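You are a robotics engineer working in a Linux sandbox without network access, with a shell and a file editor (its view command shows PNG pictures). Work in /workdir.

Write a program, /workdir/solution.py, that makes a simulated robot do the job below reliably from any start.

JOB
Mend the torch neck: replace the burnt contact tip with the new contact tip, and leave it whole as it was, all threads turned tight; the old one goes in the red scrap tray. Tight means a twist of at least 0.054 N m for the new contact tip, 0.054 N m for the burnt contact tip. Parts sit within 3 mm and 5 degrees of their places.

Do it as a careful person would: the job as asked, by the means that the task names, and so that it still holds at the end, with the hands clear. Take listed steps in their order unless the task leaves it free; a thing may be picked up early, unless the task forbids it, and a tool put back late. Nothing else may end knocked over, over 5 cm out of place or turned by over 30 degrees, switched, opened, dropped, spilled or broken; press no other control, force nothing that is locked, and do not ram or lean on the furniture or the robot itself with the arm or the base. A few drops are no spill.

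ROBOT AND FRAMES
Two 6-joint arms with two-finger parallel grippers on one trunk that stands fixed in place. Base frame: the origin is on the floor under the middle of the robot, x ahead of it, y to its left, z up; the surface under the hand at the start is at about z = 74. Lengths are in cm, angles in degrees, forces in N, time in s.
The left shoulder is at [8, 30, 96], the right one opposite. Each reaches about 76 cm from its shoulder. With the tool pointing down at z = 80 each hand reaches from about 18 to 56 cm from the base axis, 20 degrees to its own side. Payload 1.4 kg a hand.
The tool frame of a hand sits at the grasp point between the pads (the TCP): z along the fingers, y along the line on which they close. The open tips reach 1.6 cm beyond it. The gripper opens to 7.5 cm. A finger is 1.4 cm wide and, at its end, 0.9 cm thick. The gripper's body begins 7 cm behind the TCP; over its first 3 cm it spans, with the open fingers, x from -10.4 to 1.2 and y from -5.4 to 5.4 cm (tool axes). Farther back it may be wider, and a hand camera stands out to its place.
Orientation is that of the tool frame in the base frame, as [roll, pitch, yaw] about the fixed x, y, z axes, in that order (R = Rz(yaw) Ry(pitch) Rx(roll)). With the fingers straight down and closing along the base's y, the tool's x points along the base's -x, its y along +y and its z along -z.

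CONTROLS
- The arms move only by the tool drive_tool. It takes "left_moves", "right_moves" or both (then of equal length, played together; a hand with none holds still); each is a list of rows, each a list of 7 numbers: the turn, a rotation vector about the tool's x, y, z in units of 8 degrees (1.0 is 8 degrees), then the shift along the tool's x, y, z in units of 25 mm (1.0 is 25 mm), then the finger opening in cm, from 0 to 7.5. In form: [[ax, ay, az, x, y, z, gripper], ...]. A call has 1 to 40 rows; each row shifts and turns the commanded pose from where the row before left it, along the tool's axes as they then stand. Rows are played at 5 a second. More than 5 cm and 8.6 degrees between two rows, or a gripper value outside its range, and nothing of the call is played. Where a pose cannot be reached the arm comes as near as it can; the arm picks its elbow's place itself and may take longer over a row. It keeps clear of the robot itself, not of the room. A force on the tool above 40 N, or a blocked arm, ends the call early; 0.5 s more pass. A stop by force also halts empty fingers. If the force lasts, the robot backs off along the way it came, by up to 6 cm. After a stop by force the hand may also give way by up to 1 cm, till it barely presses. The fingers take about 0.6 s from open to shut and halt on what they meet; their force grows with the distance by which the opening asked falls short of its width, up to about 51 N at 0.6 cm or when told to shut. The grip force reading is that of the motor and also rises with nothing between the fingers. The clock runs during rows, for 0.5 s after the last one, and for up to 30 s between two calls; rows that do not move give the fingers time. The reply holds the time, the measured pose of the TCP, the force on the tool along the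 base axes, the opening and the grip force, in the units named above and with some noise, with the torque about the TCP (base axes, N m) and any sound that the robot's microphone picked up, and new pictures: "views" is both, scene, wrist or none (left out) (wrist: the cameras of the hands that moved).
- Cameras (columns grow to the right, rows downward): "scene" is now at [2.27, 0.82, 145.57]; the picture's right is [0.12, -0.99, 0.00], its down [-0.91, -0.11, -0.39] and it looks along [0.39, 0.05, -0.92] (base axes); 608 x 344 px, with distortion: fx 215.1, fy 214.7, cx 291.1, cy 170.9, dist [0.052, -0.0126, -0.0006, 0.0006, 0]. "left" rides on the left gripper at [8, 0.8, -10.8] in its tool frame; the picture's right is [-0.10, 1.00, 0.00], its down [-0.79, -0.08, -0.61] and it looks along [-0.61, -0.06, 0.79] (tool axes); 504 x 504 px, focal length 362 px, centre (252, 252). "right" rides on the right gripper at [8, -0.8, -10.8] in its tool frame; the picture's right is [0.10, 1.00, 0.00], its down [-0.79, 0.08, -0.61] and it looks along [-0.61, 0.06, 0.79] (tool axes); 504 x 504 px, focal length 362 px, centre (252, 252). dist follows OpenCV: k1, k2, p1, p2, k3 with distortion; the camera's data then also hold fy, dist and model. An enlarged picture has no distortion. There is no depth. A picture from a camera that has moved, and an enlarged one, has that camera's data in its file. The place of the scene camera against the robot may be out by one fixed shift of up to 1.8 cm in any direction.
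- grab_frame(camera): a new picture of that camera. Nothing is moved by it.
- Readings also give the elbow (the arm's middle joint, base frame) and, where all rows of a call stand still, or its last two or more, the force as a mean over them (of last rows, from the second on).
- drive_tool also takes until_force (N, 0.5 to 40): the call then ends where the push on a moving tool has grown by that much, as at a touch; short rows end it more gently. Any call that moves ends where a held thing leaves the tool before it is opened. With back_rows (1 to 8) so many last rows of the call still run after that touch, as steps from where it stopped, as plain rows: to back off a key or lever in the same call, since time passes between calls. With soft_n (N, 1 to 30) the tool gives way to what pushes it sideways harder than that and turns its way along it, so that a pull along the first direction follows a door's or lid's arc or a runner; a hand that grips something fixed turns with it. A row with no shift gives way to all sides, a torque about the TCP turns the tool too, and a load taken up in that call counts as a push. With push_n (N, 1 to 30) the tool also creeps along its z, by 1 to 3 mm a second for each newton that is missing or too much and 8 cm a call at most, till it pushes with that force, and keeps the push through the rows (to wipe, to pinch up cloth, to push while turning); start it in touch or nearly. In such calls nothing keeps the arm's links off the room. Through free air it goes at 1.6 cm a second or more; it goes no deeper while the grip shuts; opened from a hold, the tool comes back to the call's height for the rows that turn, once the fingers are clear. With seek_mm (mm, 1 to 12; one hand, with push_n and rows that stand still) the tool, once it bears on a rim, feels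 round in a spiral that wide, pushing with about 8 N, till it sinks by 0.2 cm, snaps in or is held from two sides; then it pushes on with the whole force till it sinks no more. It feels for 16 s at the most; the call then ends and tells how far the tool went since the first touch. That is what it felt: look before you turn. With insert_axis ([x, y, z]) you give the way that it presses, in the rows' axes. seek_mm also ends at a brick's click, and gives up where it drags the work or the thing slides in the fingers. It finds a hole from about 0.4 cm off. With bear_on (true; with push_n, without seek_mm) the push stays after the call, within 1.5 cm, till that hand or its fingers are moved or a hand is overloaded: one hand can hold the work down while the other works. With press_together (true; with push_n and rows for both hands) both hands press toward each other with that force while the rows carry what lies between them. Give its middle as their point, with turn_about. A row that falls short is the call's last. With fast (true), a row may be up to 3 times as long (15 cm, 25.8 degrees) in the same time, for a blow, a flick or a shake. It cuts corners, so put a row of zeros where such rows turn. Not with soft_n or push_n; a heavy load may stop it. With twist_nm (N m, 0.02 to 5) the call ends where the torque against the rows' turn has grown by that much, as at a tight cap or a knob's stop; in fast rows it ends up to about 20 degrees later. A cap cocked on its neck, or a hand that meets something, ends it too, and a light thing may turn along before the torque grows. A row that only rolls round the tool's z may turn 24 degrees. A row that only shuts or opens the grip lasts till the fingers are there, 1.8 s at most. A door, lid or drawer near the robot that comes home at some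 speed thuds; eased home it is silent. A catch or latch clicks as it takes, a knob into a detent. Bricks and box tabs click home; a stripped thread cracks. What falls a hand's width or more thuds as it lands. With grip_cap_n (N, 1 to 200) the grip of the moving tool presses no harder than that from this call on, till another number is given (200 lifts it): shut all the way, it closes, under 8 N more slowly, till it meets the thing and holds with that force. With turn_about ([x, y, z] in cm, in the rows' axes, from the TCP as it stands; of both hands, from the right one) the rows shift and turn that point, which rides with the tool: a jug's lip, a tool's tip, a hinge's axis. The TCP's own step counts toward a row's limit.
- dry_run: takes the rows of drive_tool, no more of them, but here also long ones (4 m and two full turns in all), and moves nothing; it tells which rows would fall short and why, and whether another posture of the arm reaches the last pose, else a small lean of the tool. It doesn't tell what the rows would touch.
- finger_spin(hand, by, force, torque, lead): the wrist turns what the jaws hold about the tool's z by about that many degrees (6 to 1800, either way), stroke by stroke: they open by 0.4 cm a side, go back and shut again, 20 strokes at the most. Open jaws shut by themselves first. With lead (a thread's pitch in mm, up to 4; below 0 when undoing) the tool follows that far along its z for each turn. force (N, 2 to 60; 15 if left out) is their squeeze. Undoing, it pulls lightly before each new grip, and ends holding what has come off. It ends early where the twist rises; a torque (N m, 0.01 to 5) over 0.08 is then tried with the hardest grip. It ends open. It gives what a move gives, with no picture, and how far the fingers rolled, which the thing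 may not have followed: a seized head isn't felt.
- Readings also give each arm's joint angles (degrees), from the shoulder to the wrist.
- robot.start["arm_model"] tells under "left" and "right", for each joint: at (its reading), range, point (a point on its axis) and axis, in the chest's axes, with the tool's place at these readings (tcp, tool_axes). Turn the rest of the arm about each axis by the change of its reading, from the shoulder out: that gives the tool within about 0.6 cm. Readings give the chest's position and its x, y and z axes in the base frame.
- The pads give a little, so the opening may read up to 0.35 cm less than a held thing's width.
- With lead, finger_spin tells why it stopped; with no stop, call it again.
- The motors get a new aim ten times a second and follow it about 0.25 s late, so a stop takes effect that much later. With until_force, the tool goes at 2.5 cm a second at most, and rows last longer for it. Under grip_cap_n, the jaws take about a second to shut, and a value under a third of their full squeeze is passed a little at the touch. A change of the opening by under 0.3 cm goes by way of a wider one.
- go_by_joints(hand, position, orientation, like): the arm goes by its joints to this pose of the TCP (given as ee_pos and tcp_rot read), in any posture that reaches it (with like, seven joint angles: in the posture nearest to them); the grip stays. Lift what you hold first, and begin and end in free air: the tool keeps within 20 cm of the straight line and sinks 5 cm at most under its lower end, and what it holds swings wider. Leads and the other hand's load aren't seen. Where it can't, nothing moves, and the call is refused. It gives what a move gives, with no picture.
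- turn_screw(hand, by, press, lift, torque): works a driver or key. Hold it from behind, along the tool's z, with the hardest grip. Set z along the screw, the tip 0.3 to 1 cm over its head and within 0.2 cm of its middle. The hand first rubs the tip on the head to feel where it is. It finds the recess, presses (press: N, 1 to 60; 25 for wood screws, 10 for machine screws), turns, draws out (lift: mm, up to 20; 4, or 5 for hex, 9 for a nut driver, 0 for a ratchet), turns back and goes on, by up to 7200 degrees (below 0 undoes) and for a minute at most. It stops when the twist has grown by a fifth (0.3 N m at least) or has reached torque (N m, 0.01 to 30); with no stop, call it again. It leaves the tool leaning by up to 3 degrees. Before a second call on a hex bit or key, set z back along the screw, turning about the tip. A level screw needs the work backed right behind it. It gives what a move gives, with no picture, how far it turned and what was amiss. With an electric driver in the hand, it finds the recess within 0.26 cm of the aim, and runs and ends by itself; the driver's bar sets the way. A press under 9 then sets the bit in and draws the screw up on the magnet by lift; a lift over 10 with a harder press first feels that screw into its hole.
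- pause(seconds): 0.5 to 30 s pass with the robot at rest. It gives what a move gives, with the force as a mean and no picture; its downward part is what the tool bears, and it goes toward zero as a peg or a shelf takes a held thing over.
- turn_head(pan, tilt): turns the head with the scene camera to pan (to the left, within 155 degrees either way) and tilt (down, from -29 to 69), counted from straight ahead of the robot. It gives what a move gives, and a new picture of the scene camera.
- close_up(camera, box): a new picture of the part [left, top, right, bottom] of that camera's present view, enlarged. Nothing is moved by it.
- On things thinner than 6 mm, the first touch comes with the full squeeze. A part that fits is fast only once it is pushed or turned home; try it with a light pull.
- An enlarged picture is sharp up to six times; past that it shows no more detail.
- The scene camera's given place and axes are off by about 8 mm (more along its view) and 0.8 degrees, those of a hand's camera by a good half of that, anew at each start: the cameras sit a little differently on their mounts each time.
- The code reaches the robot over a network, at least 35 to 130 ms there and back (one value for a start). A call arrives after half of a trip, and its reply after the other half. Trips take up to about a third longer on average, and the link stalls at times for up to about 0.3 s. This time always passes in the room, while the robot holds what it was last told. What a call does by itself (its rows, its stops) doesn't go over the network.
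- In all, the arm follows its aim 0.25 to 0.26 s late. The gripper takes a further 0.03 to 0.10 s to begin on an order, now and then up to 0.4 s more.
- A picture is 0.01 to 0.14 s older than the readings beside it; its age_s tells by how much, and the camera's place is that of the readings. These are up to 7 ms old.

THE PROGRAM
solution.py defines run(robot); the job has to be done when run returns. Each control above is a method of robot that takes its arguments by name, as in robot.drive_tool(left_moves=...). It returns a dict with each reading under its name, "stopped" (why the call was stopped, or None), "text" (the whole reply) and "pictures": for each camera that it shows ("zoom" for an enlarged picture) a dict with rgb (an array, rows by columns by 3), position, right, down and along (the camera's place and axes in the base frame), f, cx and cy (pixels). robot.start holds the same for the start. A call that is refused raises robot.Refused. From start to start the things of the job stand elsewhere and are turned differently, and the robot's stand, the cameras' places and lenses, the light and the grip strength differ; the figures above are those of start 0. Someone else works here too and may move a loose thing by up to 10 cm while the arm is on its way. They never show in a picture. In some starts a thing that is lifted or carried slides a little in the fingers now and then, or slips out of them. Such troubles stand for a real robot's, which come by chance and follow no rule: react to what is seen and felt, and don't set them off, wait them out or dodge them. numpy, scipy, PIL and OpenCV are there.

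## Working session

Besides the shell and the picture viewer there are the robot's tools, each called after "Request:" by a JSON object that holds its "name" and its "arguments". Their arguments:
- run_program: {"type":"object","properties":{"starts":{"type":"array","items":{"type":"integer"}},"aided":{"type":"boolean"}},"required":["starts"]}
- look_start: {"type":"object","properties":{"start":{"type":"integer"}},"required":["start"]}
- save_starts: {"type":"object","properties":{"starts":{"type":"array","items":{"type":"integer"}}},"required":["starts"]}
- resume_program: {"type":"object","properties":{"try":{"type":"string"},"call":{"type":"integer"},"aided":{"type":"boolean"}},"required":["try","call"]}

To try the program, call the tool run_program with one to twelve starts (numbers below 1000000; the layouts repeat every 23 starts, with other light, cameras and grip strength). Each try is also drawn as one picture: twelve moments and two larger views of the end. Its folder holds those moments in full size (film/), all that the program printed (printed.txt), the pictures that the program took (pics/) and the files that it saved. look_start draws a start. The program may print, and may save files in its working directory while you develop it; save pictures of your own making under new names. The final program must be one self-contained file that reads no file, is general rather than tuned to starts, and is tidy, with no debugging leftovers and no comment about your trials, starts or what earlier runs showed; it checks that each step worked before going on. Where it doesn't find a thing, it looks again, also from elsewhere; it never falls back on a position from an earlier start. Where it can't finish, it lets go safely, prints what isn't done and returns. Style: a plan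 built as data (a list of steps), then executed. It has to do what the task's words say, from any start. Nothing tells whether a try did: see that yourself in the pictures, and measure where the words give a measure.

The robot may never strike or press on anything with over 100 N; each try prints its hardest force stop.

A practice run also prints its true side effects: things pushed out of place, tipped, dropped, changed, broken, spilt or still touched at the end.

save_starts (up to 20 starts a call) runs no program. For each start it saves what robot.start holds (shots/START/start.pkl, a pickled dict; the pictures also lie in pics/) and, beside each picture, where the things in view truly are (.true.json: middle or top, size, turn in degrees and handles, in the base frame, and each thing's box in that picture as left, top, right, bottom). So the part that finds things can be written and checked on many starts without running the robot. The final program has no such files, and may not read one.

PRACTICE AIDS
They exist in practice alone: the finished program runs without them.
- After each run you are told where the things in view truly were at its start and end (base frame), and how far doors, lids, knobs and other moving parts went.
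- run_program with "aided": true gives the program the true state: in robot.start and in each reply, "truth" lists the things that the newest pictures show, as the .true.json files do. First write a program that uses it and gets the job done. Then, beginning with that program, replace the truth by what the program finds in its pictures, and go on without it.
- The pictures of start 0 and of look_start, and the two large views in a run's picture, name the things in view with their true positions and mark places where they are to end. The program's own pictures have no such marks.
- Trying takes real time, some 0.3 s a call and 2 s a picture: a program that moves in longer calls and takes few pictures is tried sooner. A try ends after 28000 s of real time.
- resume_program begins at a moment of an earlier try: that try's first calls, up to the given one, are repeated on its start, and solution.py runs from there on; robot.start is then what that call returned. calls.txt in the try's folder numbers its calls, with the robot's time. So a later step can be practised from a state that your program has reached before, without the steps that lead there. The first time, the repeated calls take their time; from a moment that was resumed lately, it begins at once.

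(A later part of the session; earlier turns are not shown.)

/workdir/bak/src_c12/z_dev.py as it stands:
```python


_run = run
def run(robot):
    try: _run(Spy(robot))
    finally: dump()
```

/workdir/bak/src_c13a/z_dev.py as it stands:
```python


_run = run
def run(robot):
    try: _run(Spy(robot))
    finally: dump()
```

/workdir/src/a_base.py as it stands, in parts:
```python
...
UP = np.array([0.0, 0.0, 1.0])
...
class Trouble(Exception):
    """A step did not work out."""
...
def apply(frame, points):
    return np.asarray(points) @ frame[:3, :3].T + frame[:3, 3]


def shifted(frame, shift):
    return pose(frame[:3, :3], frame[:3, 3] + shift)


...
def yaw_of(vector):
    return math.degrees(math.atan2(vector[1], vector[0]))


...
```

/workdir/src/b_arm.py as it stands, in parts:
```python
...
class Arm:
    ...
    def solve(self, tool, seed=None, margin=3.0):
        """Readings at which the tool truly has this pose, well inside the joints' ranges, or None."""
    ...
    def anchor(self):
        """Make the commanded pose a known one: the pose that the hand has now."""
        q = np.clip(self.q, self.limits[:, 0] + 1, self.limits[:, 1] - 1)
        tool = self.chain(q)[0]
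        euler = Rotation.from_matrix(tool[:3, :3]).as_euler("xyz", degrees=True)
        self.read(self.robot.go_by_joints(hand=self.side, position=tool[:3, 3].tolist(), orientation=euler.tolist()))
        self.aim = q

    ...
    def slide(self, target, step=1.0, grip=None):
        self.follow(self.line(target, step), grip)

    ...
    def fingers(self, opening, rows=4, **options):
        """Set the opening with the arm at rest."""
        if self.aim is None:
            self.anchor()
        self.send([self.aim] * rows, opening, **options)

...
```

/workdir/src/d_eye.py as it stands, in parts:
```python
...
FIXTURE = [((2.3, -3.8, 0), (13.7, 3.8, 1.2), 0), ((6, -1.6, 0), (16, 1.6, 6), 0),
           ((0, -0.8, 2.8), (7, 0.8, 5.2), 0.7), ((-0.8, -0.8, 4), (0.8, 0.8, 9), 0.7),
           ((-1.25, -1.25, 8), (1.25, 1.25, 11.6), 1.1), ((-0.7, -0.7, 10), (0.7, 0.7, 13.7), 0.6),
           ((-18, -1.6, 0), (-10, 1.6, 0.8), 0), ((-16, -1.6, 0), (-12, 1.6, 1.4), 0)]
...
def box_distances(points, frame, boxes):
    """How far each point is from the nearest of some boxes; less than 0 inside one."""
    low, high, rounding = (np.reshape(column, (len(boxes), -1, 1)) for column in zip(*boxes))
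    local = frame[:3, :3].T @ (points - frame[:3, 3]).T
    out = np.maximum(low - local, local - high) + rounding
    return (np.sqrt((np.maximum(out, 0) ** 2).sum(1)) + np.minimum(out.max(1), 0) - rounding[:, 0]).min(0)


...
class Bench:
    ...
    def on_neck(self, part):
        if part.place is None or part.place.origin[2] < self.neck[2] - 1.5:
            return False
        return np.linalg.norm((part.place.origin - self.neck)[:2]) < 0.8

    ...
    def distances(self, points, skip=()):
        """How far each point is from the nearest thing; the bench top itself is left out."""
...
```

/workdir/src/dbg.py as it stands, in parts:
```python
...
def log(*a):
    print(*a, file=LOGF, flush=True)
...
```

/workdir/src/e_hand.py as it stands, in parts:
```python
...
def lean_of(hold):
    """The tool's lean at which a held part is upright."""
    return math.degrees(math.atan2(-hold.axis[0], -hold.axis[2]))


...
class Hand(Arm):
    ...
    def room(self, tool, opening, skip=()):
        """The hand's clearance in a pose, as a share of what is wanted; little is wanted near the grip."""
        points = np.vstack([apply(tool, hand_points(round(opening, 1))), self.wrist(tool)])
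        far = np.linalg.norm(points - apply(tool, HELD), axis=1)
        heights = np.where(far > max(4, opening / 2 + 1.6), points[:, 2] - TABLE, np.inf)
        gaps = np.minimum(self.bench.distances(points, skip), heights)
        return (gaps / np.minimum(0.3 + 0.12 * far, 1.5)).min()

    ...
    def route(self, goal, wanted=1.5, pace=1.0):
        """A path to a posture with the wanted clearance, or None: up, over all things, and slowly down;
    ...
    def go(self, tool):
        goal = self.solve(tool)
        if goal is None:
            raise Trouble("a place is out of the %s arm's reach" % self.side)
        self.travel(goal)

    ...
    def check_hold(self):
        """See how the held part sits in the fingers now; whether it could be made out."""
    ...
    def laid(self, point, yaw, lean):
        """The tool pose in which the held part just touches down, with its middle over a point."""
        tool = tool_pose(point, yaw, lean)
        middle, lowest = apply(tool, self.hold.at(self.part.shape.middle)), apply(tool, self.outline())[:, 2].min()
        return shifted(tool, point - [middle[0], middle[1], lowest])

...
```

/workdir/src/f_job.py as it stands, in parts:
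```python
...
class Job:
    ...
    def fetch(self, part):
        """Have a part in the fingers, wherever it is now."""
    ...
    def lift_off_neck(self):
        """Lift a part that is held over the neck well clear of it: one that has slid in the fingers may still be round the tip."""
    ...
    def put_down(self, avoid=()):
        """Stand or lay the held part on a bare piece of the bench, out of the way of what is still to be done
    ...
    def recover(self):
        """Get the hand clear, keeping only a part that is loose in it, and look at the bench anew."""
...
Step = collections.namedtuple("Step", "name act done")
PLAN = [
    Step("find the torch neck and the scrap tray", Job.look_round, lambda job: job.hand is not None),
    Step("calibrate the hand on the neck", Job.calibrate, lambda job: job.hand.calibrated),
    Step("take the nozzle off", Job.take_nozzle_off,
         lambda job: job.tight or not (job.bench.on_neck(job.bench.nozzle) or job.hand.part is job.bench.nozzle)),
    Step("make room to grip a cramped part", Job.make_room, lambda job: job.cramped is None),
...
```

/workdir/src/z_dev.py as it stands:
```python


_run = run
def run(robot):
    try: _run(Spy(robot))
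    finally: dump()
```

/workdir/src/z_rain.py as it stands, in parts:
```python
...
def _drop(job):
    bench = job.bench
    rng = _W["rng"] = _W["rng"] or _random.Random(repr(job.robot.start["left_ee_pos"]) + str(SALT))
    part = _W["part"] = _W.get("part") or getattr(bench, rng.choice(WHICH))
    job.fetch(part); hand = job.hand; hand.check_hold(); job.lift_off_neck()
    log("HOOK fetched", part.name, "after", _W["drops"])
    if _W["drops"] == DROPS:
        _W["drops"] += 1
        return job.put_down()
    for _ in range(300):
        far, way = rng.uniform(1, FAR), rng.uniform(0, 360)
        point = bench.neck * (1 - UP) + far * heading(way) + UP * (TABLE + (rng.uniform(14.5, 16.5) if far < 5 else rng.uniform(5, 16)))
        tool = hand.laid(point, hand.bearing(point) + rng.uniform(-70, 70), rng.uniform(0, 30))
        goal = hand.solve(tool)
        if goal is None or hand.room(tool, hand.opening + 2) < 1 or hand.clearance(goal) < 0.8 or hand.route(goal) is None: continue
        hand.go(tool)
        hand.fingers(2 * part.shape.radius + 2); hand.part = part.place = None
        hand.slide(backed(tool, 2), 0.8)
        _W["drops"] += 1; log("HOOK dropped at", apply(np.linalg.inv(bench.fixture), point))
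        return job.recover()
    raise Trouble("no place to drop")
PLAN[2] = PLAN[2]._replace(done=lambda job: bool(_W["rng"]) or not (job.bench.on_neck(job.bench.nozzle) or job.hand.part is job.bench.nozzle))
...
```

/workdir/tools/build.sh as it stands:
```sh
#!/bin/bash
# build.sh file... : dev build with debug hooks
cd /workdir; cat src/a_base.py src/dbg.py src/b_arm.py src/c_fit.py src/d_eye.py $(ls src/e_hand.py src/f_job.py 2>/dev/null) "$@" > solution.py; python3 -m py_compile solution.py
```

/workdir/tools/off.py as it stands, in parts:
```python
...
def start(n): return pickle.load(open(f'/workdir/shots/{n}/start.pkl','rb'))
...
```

```bash
cd /workdir/tmp; cat y4.txt | cut -c1-200
```

```text
(('061_start313', 207, 'nozzle'), ('none', [], 9))
(('061_start315', 257, 'nozzle'), ('ok', [('hop', 10, 10.0)], 8))
(('061_start326', 106, 'new'), ('ok', ['tray'], 5))
(('061_start326', 297, 'new'), ('ok', ['tray', ('push', 4, 2.2), ('push', 4, 3.3), ('pinch', 10, 10.0)], 30))
(('060_start325', 388, 'new'), ('none', ['tray'], 13))
(('061_start334', 111, 'new'), ('ok', ['tray', ('pinch', 4, 4.0), ('pinch', 4, 4.0)], 16))
plate tip 0 ([11.4, 5.2], 168) ok ['tray', ('pinch', 4, 4.0), ('pinch', 13, 13.0)] 15
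tray tip 1 ([11.5, 7.6], -83) ok ['tray'] 6
tray tip 2 ([18.2, 4.3], 176) ok ['tray'] 4
plate tip 2 ([-0.1, -2.2], -67) tired [('push', 4, 1.9), ('push', 4, 0.2), ('push', 4, 0.2), ('push', 4, 0.2), ('push', 4, 1.4), ('push', 4, 1.9)] 76
plate tip 4 ([1.2, -2.7], -84) none [] 21
tray tip 6 ([17.3, 4.9], 17) ok ['tray'] 5
tray tip 7 ([15.4, 17.6], -11) ok ['tray', ('pinch', 7, 7.0), ('pinch', 4, 4.0)] 27
plate tip 7 ([13.6, 5.0], 7) ok ['tray', ('pinch', 13, 13.0)] 7
neck tip 8 ([0.3, 3.6], 44) none [('push', 4, 2.1), ('push', 4, 1.0)] 53
plate tip 9 ([-0.1, 2.8], 74) none [] 18
tray nozzle 13 ([19.1, 4.5], -4) ok [('push', 4, 2.3), ('push', 4, 2.2), ('push', 4, 2.2), 'tray', ('pinch', 4, 4.0), ('hop', 13, 13.0)] 93
plate tip 20 ([11.8, 5.4], 172) ok ['tray', ('pinch', 4, 4.0)] 8
plate tip 0 ([9.6, 4.5], -5) ok ['tray', ('push', 13, 12.0)] 10
neck tip 0 ([-0.6, -4.9], 151) none [] 19
plate tip 3 ([1.6, -2.7], 92) ok ['tray', ('push', 4, 0.4), ('push', 4, 0.3), ('push', 4, 0.4), ('push', 4, 0.2), ('pinch', 13, 13.0)] 42
plate tip 4 ([1.4, -2.5], 108) none [] 16
neck tip 4 ([-0.5, -5.0], 46) tired [('push', 4, 0.2), ('push', 4, 0.3), ('push', 4, 0.2), ('push', 4, 0.2), ('push', 4, 0.2), ('push', 4, 0.2)] 101
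tray nozzle 6 ([19.2, 3.4], 9) ok ['tray'] 6
plate tip 6 ([1.7, -3.4], -90) tired [('push', 4, 1.0), ('push', 4, 1.8), ('push', 4, 0.5), ('push', 13, 0.7), ('push', 4, 0.4), ('push', 10, 0.6)] 117
tray tip 7 ([16.6, 5.1], 1) ok ['tray'] 4
plate tip 7 ([9.8, 4.5], -2) ok ['tray', ('push', 13, 11.8), ('pinch', 7, 7.0)] 15
tray tip 8 ([13.4, 4.7], 169) ok ['tray', ('pinch', 10, 10.0)] 7
tray tip 11 ([16.3, 4.8], 169) ok ['tray', ('pinch', 10, 10.0)] 7
tray nozzle 11 ([11.1, 10.0], -87) tired ['tray', ('push', 4, 0.6), ('push', 4, 0.0), ('push', 4, 0.0), ('push', 4, 0.0), ('push', 4, 0.0)] 79
tray tip 12 ([-10.9, 17.7], 172) none [] 64
tray nozzle 13 ([18.6, 3.8], -175) none [] 20
tray tip 14 ([-1.9, 2.4], -153) ok ['tray', ('hop', 13, 13.0)] 7
tray tip 17 ([15.6, 16.1], 5) ok ['tray', ('pinch', 13, 13.0)] 15
plate tip 17 ([0.2, -2.4], 93) none [] 19
tray tip 18 ([11.0, 7.1], -77) ok ['tray', ('pinch', 4, 4.0)] 9
tray tip 19 ([15.2, 15.6], 180) ok ['tray', ('hop', 13, 13.0)] 14
plate tip 19 ([1.6, -2.2], 95) none [] 19
tray tip 20 ([20.0, 5.4], -1) ok ['tray'] 4
plate tip 20 ([1.5, 1.4], -88) ok [('push', 10, 1.7), ('pinch', 10, 10.0)] 12
tray tip 21 ([11.5, 8.3], 94) ok ['tray'] 4
tray tip 22 ([-2.5, -0.2], 16) ok ['tray', ('pinch', 13, 13.0)] 6
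neck tip 22 ([-0.7, 1.3], 20) ok ['tray', ('pinch', 4, 4.0)] 7
neck tip 4 ([-6.4, 0.1], 56) ok ['tray', ('push', 4, 1.9), ('push', 4, 3.4), ('pinch', 10, 10.0)] 36
neck tip 17 ([-0.8, -0.7], 45) none [('push', 4, 1.1), ('push', 4, 0.2), ('push', 4, 0.2)] 66
neck tip 4 ([-0.4, 1.9], -84) ok ['tray', ('push', 4, 1.9), ('push', 4, 2.5), ('push', 13, 8.6)] 48
neck tip 17 ([-0.2, -4.9], 175) none [] 7
IN tip 0 ([20.9, 12.2], 158) ok [('hop', 10, 10.0)] 5
IN nozzle 0 ([19.7, 8.9], 12) none [] 6
IN tip 1 ([18.8, 10.0], 126) ok [('hop', 13, 13.0)] 5
IN nozzle 1 ([18.3, 10.4], -6) ok [('hop', 13, 13.0)] 6
IN tip 2 ([20.7, 10.7], 104) ok [('pinch', 4, 4.0)] 5
IN nozzle 2 ([22.2, 10.6], -69) ok [('hop', 13, 13.0)] 7
IN tip 3 ([0.2, 9.8], -35) ok [('push', 4, 1.3), ('push', 4, 1.9), ('hop', 10, 10.0)] 40
IN nozzle 3 ([-2.7, 9.2], 22) ok [] 0
IN tip 4 ([-8.5, 10.9], -86) ok [('hop', 13, 13.0)] 5
IN nozzle 4 ([-9.4, 8.0], -98) ok [] 0
IN tip 5 ([22.7, 10.3], -48) ok [('hop', 10, 10.0)] 6
IN nozzle 5 ([17.9, 9.6], 32) ok [('hop', 13, 13.0)] 7
IN tip 6 ([19.1, 11.6], 126) ok [('hop', 13, 13.0)] 5
IN nozzle 6 ([16.9, 11.5], -146) ok [('hop', 13, 13.0)] 7
IN tip 7 ([16.0, 11.1], -160) ok [('hop', 10, 10.0)] 5
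IN nozzle 7 ([20.7, 10.4], 161) ok [('hop', 13, 13.0)] 7
IN tip 8 ([21.2, 11.4], 34) ok [('hop', 13, 13.0)] 6
IN nozzle 8 ([17.9, 11.4], 33) ok [('hop', 13, 13.0)] 7
IN tip 9 ([17.4, 10.8], 143) ok [] 0
IN nozzle 9 ([19.2, 11.9], -154) ok [('hop', 13, 13.0)] 7
IN tip 10 ([18.3, 10.2], -19) ok [] 0
IN nozzle 10 ([20.7, 8.9], 6) none [] 13
IN tip 11 ([19.8, 13.6], -177) none [('push', 4, 2.7)] 78
IN nozzle 11 ([20.2, 10.5], 162) ok [('hop', 13, 13.0)] 7
IN tip 12 ([-10.2, 6.8], 86) ok [('hop', 13, 13.0)] 4
IN nozzle 12 ([-10.2, 10.7], 30) ok [('hop', 13, 13.0)] 6
IN tip 13 ([16.3, 12.8], -173) none [] 7
IN nozzle 13 ([20.1, 8.3], -177) none [] 11
IN tip 14 ([3.5, 7.8], -143) ok [('hop', 13, 13.0)] 4
IN nozzle 14 ([2.6, 9.5], 113) ok [] 0
IN tip 15 ([17.3, 8.0], -177) none [] 11
IN nozzle 15 ([19.9, 10.1], -118) ok [] 0
IN tip 16 ([20.7, 8.6], -46) ok [('hop', 7, 7.0)] 5
IN nozzle 16 ([19.9, 10.1], -4) ok [('hop', 13, 13.0)] 6
IN tip 17 ([20.2, 9.5], -60) ok [('hop', 10, 10.0)] 5
IN nozzle 17 ([20.8, 10.8], -180) ok [('hop', 13, 13.0)] 7
IN tip 18 ([15.9, 11.8], -124) none [] 6
IN nozzle 18 ([19.2, 12.1], -168) none [] 9
IN tip 19 ([19.2, 10.6], 114) ok [('hop', 13, 13.0)] 5
IN nozzle 19 ([18.0, 11.4], 168) ok [('hop', 13, 13.0)] 7
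IN tip 20 ([18.4, 10.1], 155) ok [] 0
IN nozzle 20 ([19.1, 10.4], -179) ok [] 0
IN tip 21 ([19.5, 12.6], -24) ok [('push', 4, 1.5)] 7
IN nozzle 21 ([18.8, 8.3], -11) none [] 10
IN tip 22 ([-2.3, -7.2], -87) ok [('hop', 13, 13.0)] 4
IN nozzle 22 ([-3.3, -8.4], 39) ok [('hop', 10, 10.0)] 5
finished
```

```bash
cd /workdir && cat > src/z_tray.py <<'E'


# dev set-up: a part is let fall along the tray's wall or into the tray, and fetched again
import random as _random
_W = dict(drops=0, rng=None)
def _drop(job):
    bench = job.bench
    rng = _W["rng"] = _W["rng"] or _random.Random(repr(job.robot.start["left_ee_pos"]) + str(SALT))
    part = _W["part"] = _W.get("part") or getattr(bench, rng.choice(WHICH))
    job.fetch(part); hand = job.hand; hand.check_hold(); job.lift_off_neck()
    log("HOOK fetched", part.name, "after", _W["drops"])
    if _W["drops"] == len(KINDS):
        _W["drops"] += 1
        return job.put_down()
    r, inside = part.shape.radius, KINDS[_W["drops"]] == "in"
    for k in range(900):
        side, gap, t = rng.randrange(4), r + rng.uniform(0.2, 0.8), rng.uniform(-0.7, 0.7)
        loc = [(6.5 + gap, t * 4.5), (-6.5 - gap, t * 4.5), (t * 6.5, 4.5 + gap), (t * 6.5, -4.5 - gap)][side]
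        point = apply(bench.tray, [*loc, 0]); yaw = yaw_of(bench.tray[:3, 0]) + (90 if side < 2 else 0) + rng.choice([0, 180])
        if inside:
            point, yaw = apply(bench.tray, [rng.uniform(-2.5, 2.5), rng.uniform(-1, 1), 0.4]), rng.uniform(0, 360)
        elif bench.distances(point[None] + r * UP)[0] < r or box_distances(point[None], bench.fixture, FIXTURE)[0] > 4 + k / 60: continue
        lean = lean_of(hand.hold) + rng.choice([-1, 1]) * rng.choice([45, 55, 70, 85])
        if not -30 < lean < 62: continue
        tools = [hand.laid(point + h * UP, yaw, lean) for h in (0.3, 1.2, 2.2, 3)]
        tool = next((t for t in tools if hand.room(t, 2 * r + 1.2) > 0.7 and hand.solve(t) is not None and hand.solve(shifted(t, 5 * UP)) is not None), None)
        if tool is None or hand.route(hand.solve(shifted(tool, 5 * UP))) is None: continue
        hand.go(shifted(tool, 5 * UP)); hand.anchor(); hand.slide(tool, 0.5)
        hand.fingers(2 * r + 1.2); hand.part = part.place = None
        hand.slide(shifted(tool, 5 * UP), 0.8)
        _W["drops"] += 1; log("HOOK dropped", "in" if inside else "by", "tray", point)
        return job.recover()
    raise Trouble("no place to drop")
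PLAN[2] = PLAN[2]._replace(done=lambda job: bool(_W["rng"]) or not (job.bench.on_neck(job.bench.nozzle) or job.hand.part is job.bench.nozzle))
PLAN[4:-1] = [Step("drop", _drop, lambda job: _W["drops"] > len(KINDS))]
ATTEMPTS, SALT, KINDS, WHICH = 11, 1, ["by", "in"], ["new", "nozzle"]
E
bash tools/build.sh src/z_dev.py && cd tmp && python3 smoke.py 2>&1 | tail -5; python3 mock.py 2>&1 | tail -6; cd .. && bash tools/build.sh src/z_dev.py src/z_tray.py
```

```text
undefined set()
attrs {'tolist', 'T', 'astype'}
unused ['state', 'truth'] []
ok
Trouble: the new tip is not to be seen
Done: the new tip is tight, the nozzle is on, and the burnt tip is in the scrap tray.
151 calls
dragged to [-7.52 -8.04 -9.66]
dragged to [ -7.82 -15.51  -9.16]
moved to [-0.63 -5.97 -9.9 ]
```

Request:
{"name": "run_program", "arguments": {"starts": [313,315,322,324,326,327,331,334], "aided": true}}

```text
start 313: the program ran to its end; ended at 796 s after 368 calls; force stops 0; side effects: none; picture: runs/062_start313/film.png
truly, at the start (base frame, cm): new contact tip middle [38.1, -5.4, 76.1], turned -173.0 degrees; gas nozzle middle [39.9, 2.0, 87.9], turned -90.0 degrees; red scrap tray top [30.6, 4.4, 74.4], turned -84.0 degrees; blue plug middle [39.8, 55.1, 74.7], turned 0.0 degrees; red scrap tray middle [30.6, 4.4, 75.4], turned 96.0 degrees; leaflet middle [65.9, -5.8, 87.3], turned -92.0 degrees
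truly, at the end (base frame, cm): new contact tip middle [38.1, -5.4, 76.1], turned -173.0 degrees; gas nozzle middle [48.9, -8.8, 75.2], turned 41.0 degrees; burnt contact tip middle [39.9, 2.0, 88.9], turned -90.0 degrees; red scrap tray top [31.0, 0.5, 74.4], turned -78.0 degrees; yellow plug middle [32.0, 55.5, 74.7], turned 0.0 degrees; green plug middle [24.2, 54.7, 74.7], turned 0.0 degrees; black plug middle [28.1, 57.1, 74.7], turned 0.0 degrees; blue plug middle [39.8, 55.1, 74.7], turned 0.0 degrees; red plug middle [35.9, 57.7, 74.7], turned 0.0 degrees
Trouble: no place to drop
Trouble: no place to drop
Trouble: there is no way to grip the nozzle where it is
Trouble: there is no way to grip the nozzle where it is
Trouble: there is no way to grip the nozzle where it is
Trouble: there is no way to grip the nozzle where it is
Trouble: there is no way to grip the nozzle where it is
Done: the new tip is tight, the nozzle is on, and the burnt tip is in the scrap tray.

start 315: the program ran to its end; ended at 544 s after 310 calls; force stops 0; side effects: none; picture: runs/062_start315/film.png
truly, at the start (base frame, cm): new contact tip middle [37.4, -17.4, 76.1], turned -164.0 degrees; gas nozzle middle [36.7, -12.7, 87.9], turned -135.0 degrees; red scrap tray top [42.7, 8.2, 74.4], turned 45.0 degrees; leaflet middle [54.5, -41.0, 87.3], turned -129.0 degrees; red scrap tray middle [42.7, 8.2, 75.4], turned -135.0 degrees; green plug middle [62.9, 35.6, 74.7], turned -45.0 degrees; black plug middle [67.3, 34.6, 74.7], turned -45.0 degrees; yellow plug middle [68.9, 30.7, 74.7], turned -45.0 degrees; red plug middle [73.3, 29.5, 74.7], turned -45.0 degrees; blue plug middle [74.2, 24.9, 74.7], turned -45.0 degrees
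truly, at the end (base frame, cm): new contact tip middle [37.4, -17.4, 76.1], turned -164.0 degrees; gas nozzle middle [30.2, -5.7, 75.2], turned 4.0 degrees; burnt contact tip middle [36.7, -12.7, 88.9], turned -135.0 degrees; red scrap tray top [42.7, 8.3, 74.4], turned 45.0 degrees; leaflet middle [54.5, -41.0, 87.3], turned -129.0 degrees; green plug middle [62.9, 35.6, 74.7], turned -45.0 degrees; red scrap tray middle [42.7, 8.3, 75.4], turned -135.0 degrees; black plug middle [67.3, 34.6, 74.7], turned -45.0 degrees
Trouble: there is no way to grip the nozzle where it is
Trouble: the nozzle is not where it was
Trouble: the nozzle is not where it was
Trouble: the nozzle is not where it was
Trouble: there is no way to grip the nozzle where it is
Done: the new tip is tight, the nozzle is on, and the burnt tip is in the scrap tray.

start 322: the program ran to its end; ended at 488 s after 265 calls; force stops 0; side effects: none; picture: runs/062_start322/film.png
truly, at the start (base frame, cm): new contact tip middle [52.5, -8.3, 76.1], turned -7.0 degrees; gas nozzle middle [44.9, -8.0, 87.9], turned -90.0 degrees; red scrap tray top [34.4, 11.0, 74.4], turned 90.0 degrees; yellow plug middle [37.0, 45.5, 74.7], turned 0.0 degrees; blue plug middle [44.8, 45.1, 74.7], turned 0.0 degrees; red plug middle [40.9, 47.7, 74.7], turned 0.0 degrees; green plug middle [29.2, 44.7, 74.7], turned 0.0 degrees; black plug middle [33.1, 47.1, 74.7], turned 0.0 degrees; red scrap tray middle [34.4, 11.0, 75.4], turned -90.0 degrees; leaflet middle [66.0, 0.5, 87.3], turned -91.0 degrees
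truly, at the end (base frame, cm): new contact tip middle [35.3, -7.8, 74.6], turned 144.0 degrees; gas nozzle middle [37.6, -15.6, 77.4], turned -125.0 degrees; burnt contact tip middle [44.9, -8.0, 88.9], turned -90.0 degrees; red scrap tray top [34.6, 11.0, 74.4], turned 91.0 degrees; green plug middle [29.2, 44.7, 74.7], turned 0.0 degrees; black plug middle [33.1, 47.1, 74.7], turned 0.0 degrees; yellow plug middle [37.0, 45.5, 74.7], turned 0.0 degrees; red plug middle [40.9, 47.7, 74.7], turned 0.0 degrees; blue plug middle [44.8, 45.1, 74.7], turned 0.0 degrees; red scrap tray middle [34.6, 11.0, 75.4], turned -89.0 degrees
Trouble: there is no way to grip the new tip where it is
Trouble: the fingers did not close on the new tip
Trouble: there is no way to grip the new tip where it is
Done: the new tip is tight, the nozzle is on, and the burnt tip is in the scrap tray.

start 324: the program ran to its end; ended at 504 s after 265 calls; force stops 0; side effects: none; picture: runs/062_start324/film.png
truly, at the start (base frame, cm): gas nozzle middle [44.9, 7.0, 87.9], turned -90.0 degrees; red scrap tray top [34.4, 26.0, 74.4], turned 90.0 degrees; red scrap tray middle [34.4, 26.0, 75.4], turned -90.0 degrees; leaflet middle [71.8, 17.6, 87.3], turned -71.0 degrees
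truly, at the end (base frame, cm): new contact tip middle [38.9, 2.6, 74.6], turned -13.0 degrees; gas nozzle middle [34.8, 9.4, 77.4], turned -126.0 degrees; burnt contact tip middle [44.9, 7.0, 88.9], turned -90.0 degrees; red scrap tray top [32.6, 27.7, 74.4], turned 89.0 degrees; red scrap tray middle [32.6, 27.7, 75.4], turned -91.0 degrees; yellow plug middle [37.0, 60.5, 74.7], turned 0.0 degrees
Trouble: there is no way to grip the new tip where it is
Trouble: there is no way to grip the new tip where it is
Trouble: the fingers did not close on the new tip
Trouble: there is no way to grip the new tip where it is
Done: the new tip is tight, the nozzle is on, and the burnt tip is in the scrap tray.

start 326: the program ran to its end; ended at 237 s after 133 calls; force stops 0; side effects: none; picture: runs/062_start326/film.png
truly, at the start (base frame, cm): new contact tip middle [51.0, 7.6, 76.1], turned 132.0 degrees; gas nozzle middle [48.0, 1.3, 87.9], turned -45.0 degrees; red scrap tray top [48.2, -10.9, 74.4], turned 83.0 degrees; leaflet middle [62.7, 32.5, 87.3], turned -35.0 degrees; red scrap tray middle [48.2, -10.9, 75.4], turned -97.0 degrees
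truly, at the end (base frame, cm): new contact tip middle [50.1, 15.2, 76.1], turned -162.0 degrees; gas nozzle middle [41.4, 20.4, 77.4], turned -26.0 degrees; burnt contact tip middle [48.0, 1.3, 88.9], turned -45.0 degrees; red scrap tray top [48.2, -10.9, 74.4], turned 83.0 degrees; leaflet middle [62.7, 32.5, 87.3], turned -35.0 degrees; red scrap tray middle [48.2, -10.9, 75.4], turned -97.0 degrees
Trouble: no place to drop
Trouble: no place to drop
Trouble: no place to drop
Trouble: no place to drop
Trouble: no place to drop
Trouble: no place to drop
Trouble: no place to drop
Trouble: no place to drop
Trouble: no place to drop
Trouble: no place to drop
Trouble: no place to drop
Not done: drop

start 327: the program ran to its end; ended at 567 s after 279 calls; force stops 0; side effects: none; picture: runs/062_start327/film.png
truly, at the start (base frame, cm): new contact tip middle [29.3, -9.8, 76.1], turned 148.0 degrees; gas nozzle middle [44.9, -3.0, 87.9], turned -90.0 degrees; red scrap tray top [34.4, 16.0, 74.4], turned 90.0 degrees; red scrap tray middle [34.4, 16.0, 75.4], turned -90.0 degrees; yellow plug middle [37.0, 50.5, 74.7], turned 0.0 degrees; blue plug middle [44.8, 50.1, 74.7], turned 0.0 degrees; green plug middle [29.2, 49.7, 74.7], turned 0.0 degrees; red plug middle [40.9, 52.7, 74.7], turned 0.0 degrees; black plug middle [33.1, 52.1, 74.7], turned 0.0 degrees; leaflet middle [74.5, -5.0, 87.3], turned -79.0 degrees
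truly, at the end (base frame, cm): new contact tip middle [34.8, -3.3, 74.6], turned 27.0 degrees; gas nozzle middle [40.6, -10.1, 77.4], turned -155.0 degrees; burnt contact tip middle [44.9, -3.0, 88.9], turned -90.0 degrees; red scrap tray top [31.9, 17.4, 74.4], turned 92.0 degrees; green plug middle [29.2, 49.7, 74.7], turned 0.0 degrees; black plug middle [33.1, 52.1, 74.7], turned 0.0 degrees; yellow plug middle [37.0, 50.5, 74.7], turned 0.0 degrees; red plug middle [40.9, 52.7, 74.7], turned 0.0 degrees; blue plug middle [44.8, 50.1, 74.7], turned 0.0 degrees; red scrap tray middle [31.9, 17.4, 75.4], turned -88.0 degrees
Trouble: there is no way to grip the new tip where it is
Trouble: the scrap tray has moved
Trouble: there is no way to grip the new tip where it is
Trouble: there is no way to grip the new tip where it is
Trouble: there is no way to grip the new tip where it is
Trouble: the new tip is not where it was
Done: the new tip is tight, the nozzle is on, and the burnt tip is in the scrap tray.

start 331: the program ran to its end; ended at 451 s after 231 calls; force stops 0; side effects: none; picture: runs/062_start331/film.png
truly, at the start (base frame, cm): new contact tip middle [43.5, -4.9, 76.1], turned 59.0 degrees; gas nozzle middle [44.9, -3.0, 87.9], turned -90.0 degrees; red scrap tray top [34.4, 16.0, 74.4], turned 90.0 degrees; red scrap tray middle [34.4, 16.0, 75.4], turned -90.0 degrees; yellow plug middle [37.0, 50.5, 74.7], turned 0.0 degrees; green plug middle [29.2, 49.7, 74.7], turned 0.0 degrees; red plug middle [40.9, 52.7, 74.7], turned 0.0 degrees; black plug middle [33.1, 52.1, 74.7], turned 0.0 degrees; leaflet middle [73.2, -12.7, 87.3], turned -96.0 degrees
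truly, at the end (base frame, cm): new contact tip middle [39.0, -7.9, 74.6], turned 52.0 degrees; gas nozzle middle [51.3, -10.6, 77.4], turned -102.0 degrees; burnt contact tip middle [44.9, -3.0, 88.9], turned -90.0 degrees; red scrap tray top [35.4, 18.6, 74.4], turned 89.0 degrees; green plug middle [29.2, 49.7, 74.7], turned 0.0 degrees; black plug middle [33.1, 52.1, 74.7], turned 0.0 degrees; yellow plug middle [37.0, 50.5, 74.7], turned 0.0 degrees; red plug middle [40.9, 52.7, 74.7], turned 0.0 degrees; blue plug middle [44.8, 50.1, 74.7], turned 0.0 degrees; red scrap tray middle [35.4, 18.6, 75.4], turned -91.0 degrees
Trouble: there is no way to grip the new tip where it is
Trouble: there is no way to grip the new tip where it is
Done: the new tip is tight, the nozzle is on, and the burnt tip is in the scrap tray.

start 334: the program ran to its end; ended at 201 s after 147 calls; force stops 0; side effects: none; picture: runs/062_start334/film.png
truly, at the start (base frame, cm): gas nozzle middle [39.9, -3.0, 87.9], turned -90.0 degrees; red scrap tray top [30.1, -12.9, 74.4], turned -14.0 degrees; red scrap tray middle [30.1, -12.9, 75.4], turned 166.0 degrees; blue plug middle [39.8, 50.1, 74.7], turned 0.0 degrees; yellow plug middle [32.0, 50.5, 74.7], turned 0.0 degrees; red plug middle [35.9, 52.7, 74.7], turned 0.0 degrees; leaflet middle [65.5, -4.0, 87.3], turned -69.0 degrees
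truly, at the end (base frame, cm): gas nozzle middle [50.7, -22.1, 77.4], turned -118.0 degrees; burnt contact tip middle [39.9, -3.0, 88.9], turned -90.0 degrees; red scrap tray top [30.1, -12.9, 74.4], turned -14.0 degrees; yellow plug middle [32.0, 50.5, 74.7], turned 0.0 degrees; green plug middle [24.2, 49.7, 74.7], turned 0.0 degrees; black plug middle [28.1, 52.1, 74.7], turned 0.0 degrees; blue plug middle [39.8, 50.1, 74.7], turned 0.0 degrees; red plug middle [35.9, 52.7, 74.7], turned 0.0 degrees; red scrap tray middle [30.1, -12.9, 75.4], turned 166.0 degrees
Trouble: no place to drop
Trouble: no place to drop
Trouble: no place to drop
Trouble: no place to drop
Trouble: no place to drop
Trouble: no place to drop
Trouble: no place to drop
Trouble: no place to drop
Trouble: no place to drop
Trouble: no place to drop
Trouble: no place to drop
Not done: drop
```

```bash
cd /workdir && for s in 313 315 322 324 327 331; do echo "== $s"; awk '/HOOK dropped/{f=1} f' runs/062_start$s/log.txt | grep "HOOK\|TROUBLE\|drag\|TRUE\|grip name\|!!" | cut -c1-190 | head -52; done | head -300
```

```text
== 313
HOOK dropped by tray [24.03  2.18 74.  ]
#115 t190 TROUBLE what=there is no way to grip the nozzle where it is
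#123 t213 drag name=nozzle hand=left middle=[22.51  4.01 75.24] shift=[  0.14 -10.     0.  ] opening=0 z=[-0.26 -0.43 -0.86] y=[ 0.97 -0.16 -0.21] axis=[-0.01  1.    0.  ]
#127 t240 drag_look by=[ 0.01 -0.23  0.  ]
#132   TRUE gas nozzle [22.2, 0.4, 75.2] tilt 90 yaw -180.0
#143 t278 TROUBLE what=there is no way to grip the nozzle where it is
#153 t297 drag name=nozzle hand=right middle=[21.28  1.82 75.24] shift=[ 8.43 -9.89  3.6 ] opening=4.1 z=[-0.22  0.45 -0.86] y=[-0.98 -0.07  0.21] axis=[-0.01  1.   -0.  ]
#196 t370 drag_look by=[0.21 0.27 0.  ]
#201   TRUE gas nozzle [22.6, 0.4, 75.2] tilt 90 yaw -178.0
#203   TRUE gas nozzle [22.4, 0.2, 78.6] tilt 90 yaw -178.0
#204   TRUE gas nozzle [30.3, -9.8, 78.4] tilt 90 yaw -178.0
#205   TRUE gas nozzle [30.1, -9.8, 75.2] tilt 90 yaw -178.0
#213 t413 grip name=nozzle hand=right yaw=53 lean=0
#228   TRUE gas nozzle [30.0, -9.9, 77.1] tilt 90 yaw -178.0
#229   TRUE gas nozzle [30.0, -9.8, 82.0] tilt 90 yaw -178.0
HOOK fetched nozzle after 1
#231   TRUE gas nozzle [31.3, 4.0, 82.0] tilt 47 yaw 148.0
#233   TRUE gas nozzle [31.4, 4.2, 77.6] tilt 47 yaw 148.0
#234   TRUE gas nozzle [32.4, 4.5, 75.6] tilt 90 yaw 158.0
HOOK dropped in tray [31.08  6.03 74.4 ]
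#252 t489 TROUBLE what=there is no way to grip the nozzle where it is
#276 t558 TROUBLE what=there is no way to grip the nozzle where it is
#289 t590 drag name=nozzle hand=left middle=[31.36  6.1  75.24] shift=[  0.02 -13.     3.6 ] opening=5.1 z=[ 0.33  0.04 -0.94] y=[-0.69  0.69 -0.21] axis=[0.34 0.94 0.01]
#302   TRUE gas nozzle [32.7, 4.0, 75.6] tilt 90 yaw 133.0
#302   TRUE red scrap tray [31.7, 4.3, 75.4] tilt 0 yaw 96.0
#304   TRUE gas nozzle [32.5, 4.5, 78.5] tilt 90 yaw 135.0
#305   TRUE gas nozzle [32.5, -7.9, 78.0] tilt 89 yaw 135.0
#305   TRUE red scrap tray [31.3, 0.2, 75.4] tilt 0 yaw 103.0
#306   TRUE gas nozzle [32.8, -8.9, 75.6] tilt 89 yaw 135.0
#308   TRUE gas nozzle [32.8, -8.9, 75.3] tilt 90 yaw 135.0
#308   TRUE red scrap tray [31.0, 0.5, 75.4] tilt 0 yaw 102.0
#314 t664 TROUBLE what=there is no way to grip the nozzle where it is
#324 t688 drag name=nozzle hand=left middle=[31.9  -7.62 75.24] shift=[ 1.01 -3.87  0.  ] opening=4.0 z=[ 0.  0. -1.] y=[ 0.69 -0.73  0.  ] axis=[0.71 0.7  0.  ]
#328 t701 drag_look by=[0.23 0.   0.  ]
#333   TRUE gas nozzle [34.0, -12.2, 75.2] tilt 90 yaw 134.0
#341 t737 grip name=nozzle fallback=right yaw=10 lean=0
#357   TRUE gas nozzle [33.8, -12.3, 77.0] tilt 90 yaw 134.0
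#358   TRUE gas nozzle [33.9, -12.2, 82.0] tilt 90 yaw 134.0
HOOK fetched nozzle after 2
#359 t771 grip name=new tip fallback=right yaw=-45 lean=15
#360   TRUE gas nozzle [49.0, -8.5, 79.0] tilt 90 yaw 41.0
#363   TRUE gas nozzle [49.1, -8.7, 76.0] tilt 90 yaw 41.0
#364   TRUE gas nozzle [48.9, -8.8, 75.2] tilt 90 yaw 41.0
== 315
HOOK dropped by tray [38.42  1.3  74.  ]
#109 t167 TROUBLE what=there is no way to grip the nozzle where it is
#119 t188 drag name=nozzle hand=left middle=[37.28  0.92 75.24] shift=[-5.56 -4.26  0.  ] opening=5.4 z=[ 0.34 -0.57 -0.75] y=[0.93 0.29 0.21] axis=[-0.74  0.68  0.01]
#156 t245 drag_look by=[-0.03 -0.26  0.  ]
#161   TRUE gas nozzle [38.6, -0.5, 75.2] tilt 90 yaw 31.0
#162   TRUE gas nozzle [34.0, -4.5, 75.2] tilt 90 yaw 20.0
#164   TRUE gas nozzle [34.8, -4.2, 75.3] tilt 90 yaw 20.0
#170 t279 grip name=nozzle fallback=left yaw=-21 lean=40
#186   TRUE gas nozzle [34.5, -3.9, 76.7] tilt 89 yaw 25.0
#187   TRUE gas nozzle [33.3, -1.1, 80.6] tilt 89 yaw 24.0
HOOK fetched nozzle after 1
#189   TRUE gas nozzle [44.4, 8.7, 82.9] tilt 45 yaw 118.0
#191   TRUE gas nozzle [44.5, 8.7, 77.8] tilt 46 yaw 118.0
#192   TRUE gas nozzle [44.0, 9.0, 75.7] tilt 90 yaw 49.0
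HOOK dropped in tray [43.43 10.07 74.4 ]
#201 t336 grip name=nozzle fallback=left yaw=-12 lean=30
#201 t336 grip name=nozzle fallback=left yaw=-12 lean=30
#208 t348 TROUBLE what=the nozzle is not where it was
#219 t366 grip name=nozzle fallback=left yaw=-12 lean=40
#226 t377 TROUBLE what=the nozzle is not where it was
#237 t395 grip name=nozzle fallback=left yaw=-12 lean=30
#244 t405 TROUBLE what=the nozzle is not where it was
#255 t424 grip name=nozzle fallback=left yaw=-12 lean=40
#255 t424 TROUBLE what=there is no way to grip the nozzle where it is
#262 t437 drag name=nozzle hand=left middle=[43.06 10.19 75.24] shift=[10.25  8.    3.6 ] opening=4.0 z=[ 0.2  -0.17 -0.97] y=[0.64 0.77 0.  ] axis=[-0.74  0.67  0.01]
#266 t448 drag_look by=[0.11 0.06 0.  ]
#273   TRUE gas nozzle [43.6, 9.1, 78.7] tilt 88 yaw 57.0
#274   TRUE gas nozzle [53.8, 17.0, 79.0] tilt 89 yaw 56.0
#275   TRUE gas nozzle [54.2, 17.3, 75.4] tilt 89 yaw 56.0
#283 t491 grip name=nozzle fallback=left yaw=-24 lean=40
#298   TRUE gas nozzle [54.2, 17.3, 75.2] tilt 90 yaw 51.0
#299   TRUE gas nozzle [53.9, 17.3, 76.6] tilt 89 yaw 54.0
#300   TRUE gas nozzle [50.9, 19.1, 80.4] tilt 88 yaw 57.0
HOOK fetched nozzle after 2
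#301 t518 grip name=new tip fallback=right yaw=45 lean=45
#302   TRUE gas nozzle [29.5, -4.7, 78.6] tilt 88 yaw 11.0
#305   TRUE gas nozzle [29.4, -4.7, 75.4] tilt 88 yaw 11.0
#306   TRUE gas nozzle [30.1, -5.7, 75.2] tilt 91 yaw 3.0
== 322
HOOK dropped by tray [29.74  9.53 74.  ]
#109 t173 TROUBLE what=there is no way to grip the new tip where it is
#116 t188 drag name=new tip hand=right middle=[29.53  6.31 74.59] shift=[ 3.52 -9.36  3.6 ] opening=4.9 z=[ 0.44  0.47 -0.77] y=[-0.73  0.69  0.  ] axis=[ 0.01 -1.    0.01]
#120 t204 drag_look by=[0.04 0.25 0.  ]
#122   TRUE new contact tip [27.4, -1.0, 74.6] tilt 90 yaw 152.0
#128 t220 TROUBLE what=the fingers did not close on the new tip
#141 t247 grip name=new tip fallback=right yaw=7 lean=15
#156   TRUE new contact tip [27.3, -1.1, 76.6] tilt 89 yaw 155.0
#157   TRUE new contact tip [26.7, -2.0, 81.6] tilt 89 yaw 154.0
HOOK fetched new tip after 1
#159   TRUE new contact tip [36.0, 10.9, 80.5] tilt 83 yaw -162.0
#161   TRUE new contact tip [36.2, 11.0, 75.2] tilt 83 yaw -161.0
#162   TRUE new contact tip [36.1, 10.9, 75.0] tilt 90 yaw 176.0
HOOK dropped in tray [36.3  12.64 74.4 ]
#174 t307 TROUBLE what=there is no way to grip the new tip where it is
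#181 t324 drag name=new tip hand=left middle=[36.87 12.13 74.59] shift=[11.7   5.66  3.6 ] opening=6.0 z=[ 0.47 -0.   -0.88] y=[0. 1. 0.] axis=[-0.07 -1.    0.01]
#218 t377 drag_look by=[-0.   -0.84  0.  ]
#225   TRUE red scrap tray [34.6, 11.0, 75.4] tilt 0 yaw -89.0
#228   TRUE new contact tip [36.0, 10.5, 78.4] tilt 90 yaw 176.0
#229   TRUE new contact tip [47.4, 16.0, 77.7] tilt 90 yaw 176.0
#230   TRUE new contact tip [48.0, 16.2, 74.6] tilt 90 yaw 175.0
#238 t423 grip name=new tip fallback=left yaw=-76 lean=15
#254   TRUE new contact tip [47.9, 16.2, 76.3] tilt 91 yaw 169.0
#255   TRUE new contact tip [47.9, 17.5, 81.1] tilt 91 yaw 169.0
HOOK fetched new tip after 2
#257   TRUE new contact tip [34.6, -7.9, 77.9] tilt 88 yaw 162.0
#260   TRUE new contact tip [35.1, -7.4, 75.1] tilt 90 yaw 141.0
#261   TRUE new contact tip [35.2, -7.7, 74.6] tilt 90 yaw 147.0
== 324
HOOK dropped by tray [40.95 23.96 74.  ]
#110 t177 TROUBLE what=there is no way to grip the new tip where it is
#123 t201 drag_tray hand=left at=[0.  4.3 2.2] shift=[-2.45  2.06  0.  ] z=[ 0.    0.26 -0.97]
#134   TRUE red scrap tray [34.3, 26.1, 75.4] tilt 0 yaw -90.0
#135   TRUE red scrap tray [32.4, 27.8, 75.4] tilt 0 yaw -91.0
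#143 t251 TROUBLE what=there is no way to grip the new tip where it is
#150 t262 drag name=new tip hand=left middle=[40.77 24.57 74.59] shift=[6.03 3.56 0.  ] opening=2.7 z=[-0.21 -0.01 -0.98] y=[-0.98 -0.03  0.21] axis=[-0.01  1.    0.02]
#154 t275 drag_look by=[-0.24  0.05  0.  ]
#156   TRUE new contact tip [42.0, 34.1, 74.6] tilt 90 yaw -180.0
#160 t287 TROUBLE what=the fingers did not close on the new tip
#171 t304 grip name=new tip fallback=left yaw=82 lean=-15
#183   TRUE new contact tip [41.8, 34.0, 76.3] tilt 90 yaw -180.0
#184   TRUE new contact tip [41.7, 35.4, 81.1] tilt 90 yaw 180.0
HOOK fetched new tip after 1
#186   TRUE new contact tip [33.3, 28.2, 80.3] tilt 68 yaw 109.0
#188   TRUE new contact tip [33.1, 28.0, 75.5] tilt 68 yaw 109.0
#189   TRUE new contact tip [33.3, 28.0, 75.0] tilt 90 yaw 114.0
HOOK dropped in tray [33.83 27.38 74.4 ]
#204 t367 TROUBLE what=there is no way to grip the new tip where it is
#214 t385 drag name=new tip hand=left middle=[33.85 26.82 74.59] shift=[11.32  6.39  3.6 ] opening=2.8 z=[ 0.43  0.19 -0.88] y=[-0.41  0.91  0.  ] axis=[0.87 0.49 0.11]
#218 t401 drag_look by=[0.58 0.78 0.  ]
#226   TRUE red scrap tray [32.6, 27.7, 75.4] tilt 0 yaw -91.0
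#227   TRUE new contact tip [33.5, 28.1, 75.0] tilt 90 yaw 115.0
#228   TRUE new contact tip [33.5, 28.0, 78.0] tilt 90 yaw 115.0
#229   TRUE new contact tip [44.3, 34.3, 77.5] tilt 92 yaw 115.0
#230   TRUE new contact tip [44.6, 34.6, 74.6] tilt 91 yaw 115.0
#238 t444 grip name=new tip fallback=left yaw=17 lean=-15
#253   TRUE new contact tip [44.2, 34.5, 76.1] tilt 91 yaw 115.0
#254   TRUE new contact tip [45.6, 35.1, 81.2] tilt 90 yaw 115.0
HOOK fetched new tip after 2
#256   TRUE new contact tip [39.1, 2.0, 81.6] tilt 89 yaw -13.0
#257   TRUE new contact tip [38.7, 2.6, 77.8] tilt 90 yaw -12.0
#260   TRUE new contact tip [38.9, 2.6, 74.8] tilt 90 yaw -12.0
#261   TRUE new contact tip [38.9, 2.6, 74.6] tilt 90 yaw -13.0
== 327
HOOK dropped by tray [40.04 12.95 74.  ]
#112 t173 TROUBLE what=there is no way to grip the new tip where it is
#119 t190 drag_tray hand=right at=[0.  4.3 2.2] shift=[-3.01  1.09  0.  ] z=[ 0.    0.26 -0.97]
#122 t202 TROUBLE what=the scrap tray has moved
#130 t221 TROUBLE what=there is no way to grip the new tip where it is
#137 t239 drag_tray hand=right at=[0.  4.3 2.2] shift=[-3.01  1.09  0.  ] z=[ 0.    0.26 -0.97]
#145   TRUE red scrap tray [34.1, 16.0, 75.4] tilt 0 yaw -89.0
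#146   TRUE red scrap tray [32.2, 16.8, 75.5] tilt 1 yaw -90.0
#154 t284 TROUBLE what=there is no way to grip the new tip where it is
#161 t300 drag name=new tip hand=right middle=[40.23  7.67 74.59] shift=[-1.43 -3.74  0.  ] opening=6.0 z=[ 0.47 -0.01 -0.88] y=[0.03 1.   0.  ] axis=[-0.02 -1.    0.03]
#165 t311 drag_look by=[-0.05  0.11  0.  ]
#173   TRUE new contact tip [38.5, 6.1, 74.6] tilt 90 yaw -180.0
#175   TRUE red scrap tray [31.9, 17.4, 75.4] tilt 0 yaw -88.0
#181 t347 TROUBLE what=there is no way to grip the new tip where it is
#188 t364 drag name=new tip hand=right middle=[38.84  4.32 74.59] shift=[-2.43 -6.56  0.  ] opening=6.0 z=[ 0.47 -0.03 -0.88] y=[0.06 1.   0.  ] axis=[-0.01 -1.    0.  ]
#192 t374 drag_look by=[-0.04  0.09  0.  ]
#200   TRUE new contact tip [38.4, 5.8, 74.6] tilt 90 yaw 180.0
#201   TRUE new contact tip [36.2, 0.2, 74.6] tilt 91 yaw 179.0
#209 t411 grip name=new tip fallback=right yaw=45 lean=15
#215   TRUE new contact tip [27.4, 1.7, 74.6] tilt 90 yaw 12.0
#216 t420 TROUBLE what=the new tip is not where it was
#226 t443 grip name=new tip fallback=right yaw=47 lean=40
#237   TRUE new contact tip [27.6, 1.7, 74.6] tilt 90 yaw 13.0
#238   TRUE new contact tip [27.5, 1.6, 76.4] tilt 90 yaw 13.0
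#239   TRUE new contact tip [27.7, -1.4, 80.2] tilt 90 yaw 13.0
HOOK fetched new tip after 1
#241   TRUE new contact tip [31.5, 16.0, 80.5] tilt 70 yaw 3.0
#243   TRUE new contact tip [31.2, 16.2, 75.8] tilt 70 yaw 4.0
#244   TRUE new contact tip [31.2, 16.1, 75.0] tilt 90 yaw 16.0
HOOK dropped in tray [31.43 14.49 74.4 ]
#256 t500 grip name=new tip fallback=right yaw=45 lean=15
#268   TRUE new contact tip [30.9, 15.8, 76.2] tilt 89 yaw 16.0
#269   TRUE new contact tip [31.0, 15.0, 81.4] tilt 90 yaw 16.0
HOOK fetched new tip after 2
#271   TRUE new contact tip [34.7, -2.8, 78.2] tilt 91 yaw 28.0
#274   TRUE new contact tip [34.9, -3.3, 75.4] tilt 90 yaw 27.0
#275   TRUE new contact tip [34.8, -3.3, 74.6] tilt 90 yaw 27.0
== 331
HOOK dropped by tray [35.51  9.   74.  ]
#106 t161 TROUBLE what=there is no way to grip the new tip where it is
#113 t178 drag_tray hand=right at=[-6.3  0.   2.2] shift=[0.56 3.15 0.  ] z=[ 0.26 -0.   -0.97]
#118   TRUE new contact tip [33.9, 2.8, 74.6] tilt 90 yaw 167.0
#122   TRUE red scrap tray [35.4, 18.4, 75.4] tilt 0 yaw -91.0
#130 t225 grip name=new tip fallback=right yaw=26 lean=40
#146   TRUE new contact tip [33.8, 2.8, 76.6] tilt 90 yaw 173.0
#147   TRUE new contact tip [32.9, -0.3, 80.3] tilt 90 yaw 179.0
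HOOK fetched new tip after 1
#149   TRUE new contact tip [36.2, 16.5, 79.9] tilt 69 yaw -110.0
#151   TRUE new contact tip [36.1, 16.7, 75.4] tilt 70 yaw -110.0
#152   TRUE new contact tip [36.1, 16.6, 75.0] tilt 90 yaw 162.0
HOOK dropped in tray [34.92 17.53 74.4 ]
#164 t288 grip name=new tip fallback=right yaw=15 lean=40
#168 t296 TROUBLE what=there is no way to grip the new tip where it is
#175 t317 drag name=new tip hand=right middle=[35.61 17.74 74.59] shift=[ -3.84 -12.42   3.6 ] opening=2.8 z=[ 0.13  0.63 -0.77] y=[-0.98  0.21  0.  ] axis=[-0.3  -0.96  0.01]
#179 t328 drag_look by=[-0.39  0.28  0.  ]
#183   TRUE new contact tip [36.1, 16.9, 75.0] tilt 90 yaw 162.0
#183   TRUE red scrap tray [35.4, 18.7, 75.4] tilt 0 yaw -91.0
#189   TRUE new contact tip [35.5, 16.3, 77.3] tilt 86 yaw -162.0
#190   TRUE new contact tip [31.7, 4.0, 77.8] tilt 87 yaw -168.0
#191   TRUE new contact tip [31.8, 4.2, 74.6] tilt 88 yaw -174.0
#193   TRUE new contact tip [31.8, 4.2, 74.6] tilt 90 yaw 167.0
#199 t375 grip name=new tip fallback=right yaw=23 lean=40
#220   TRUE new contact tip [31.7, 4.0, 76.4] tilt 89 yaw 171.0
#221   TRUE new contact tip [30.3, 0.8, 80.0] tilt 89 yaw 173.0
HOOK fetched new tip after 2
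#223   TRUE new contact tip [38.6, -8.4, 77.9] tilt 90 yaw 50.0
#226   TRUE new contact tip [38.6, -8.2, 74.9] tilt 90 yaw 50.0
#227   TRUE new contact tip [39.0, -7.9, 74.6] tilt 91 yaw 48.0
```

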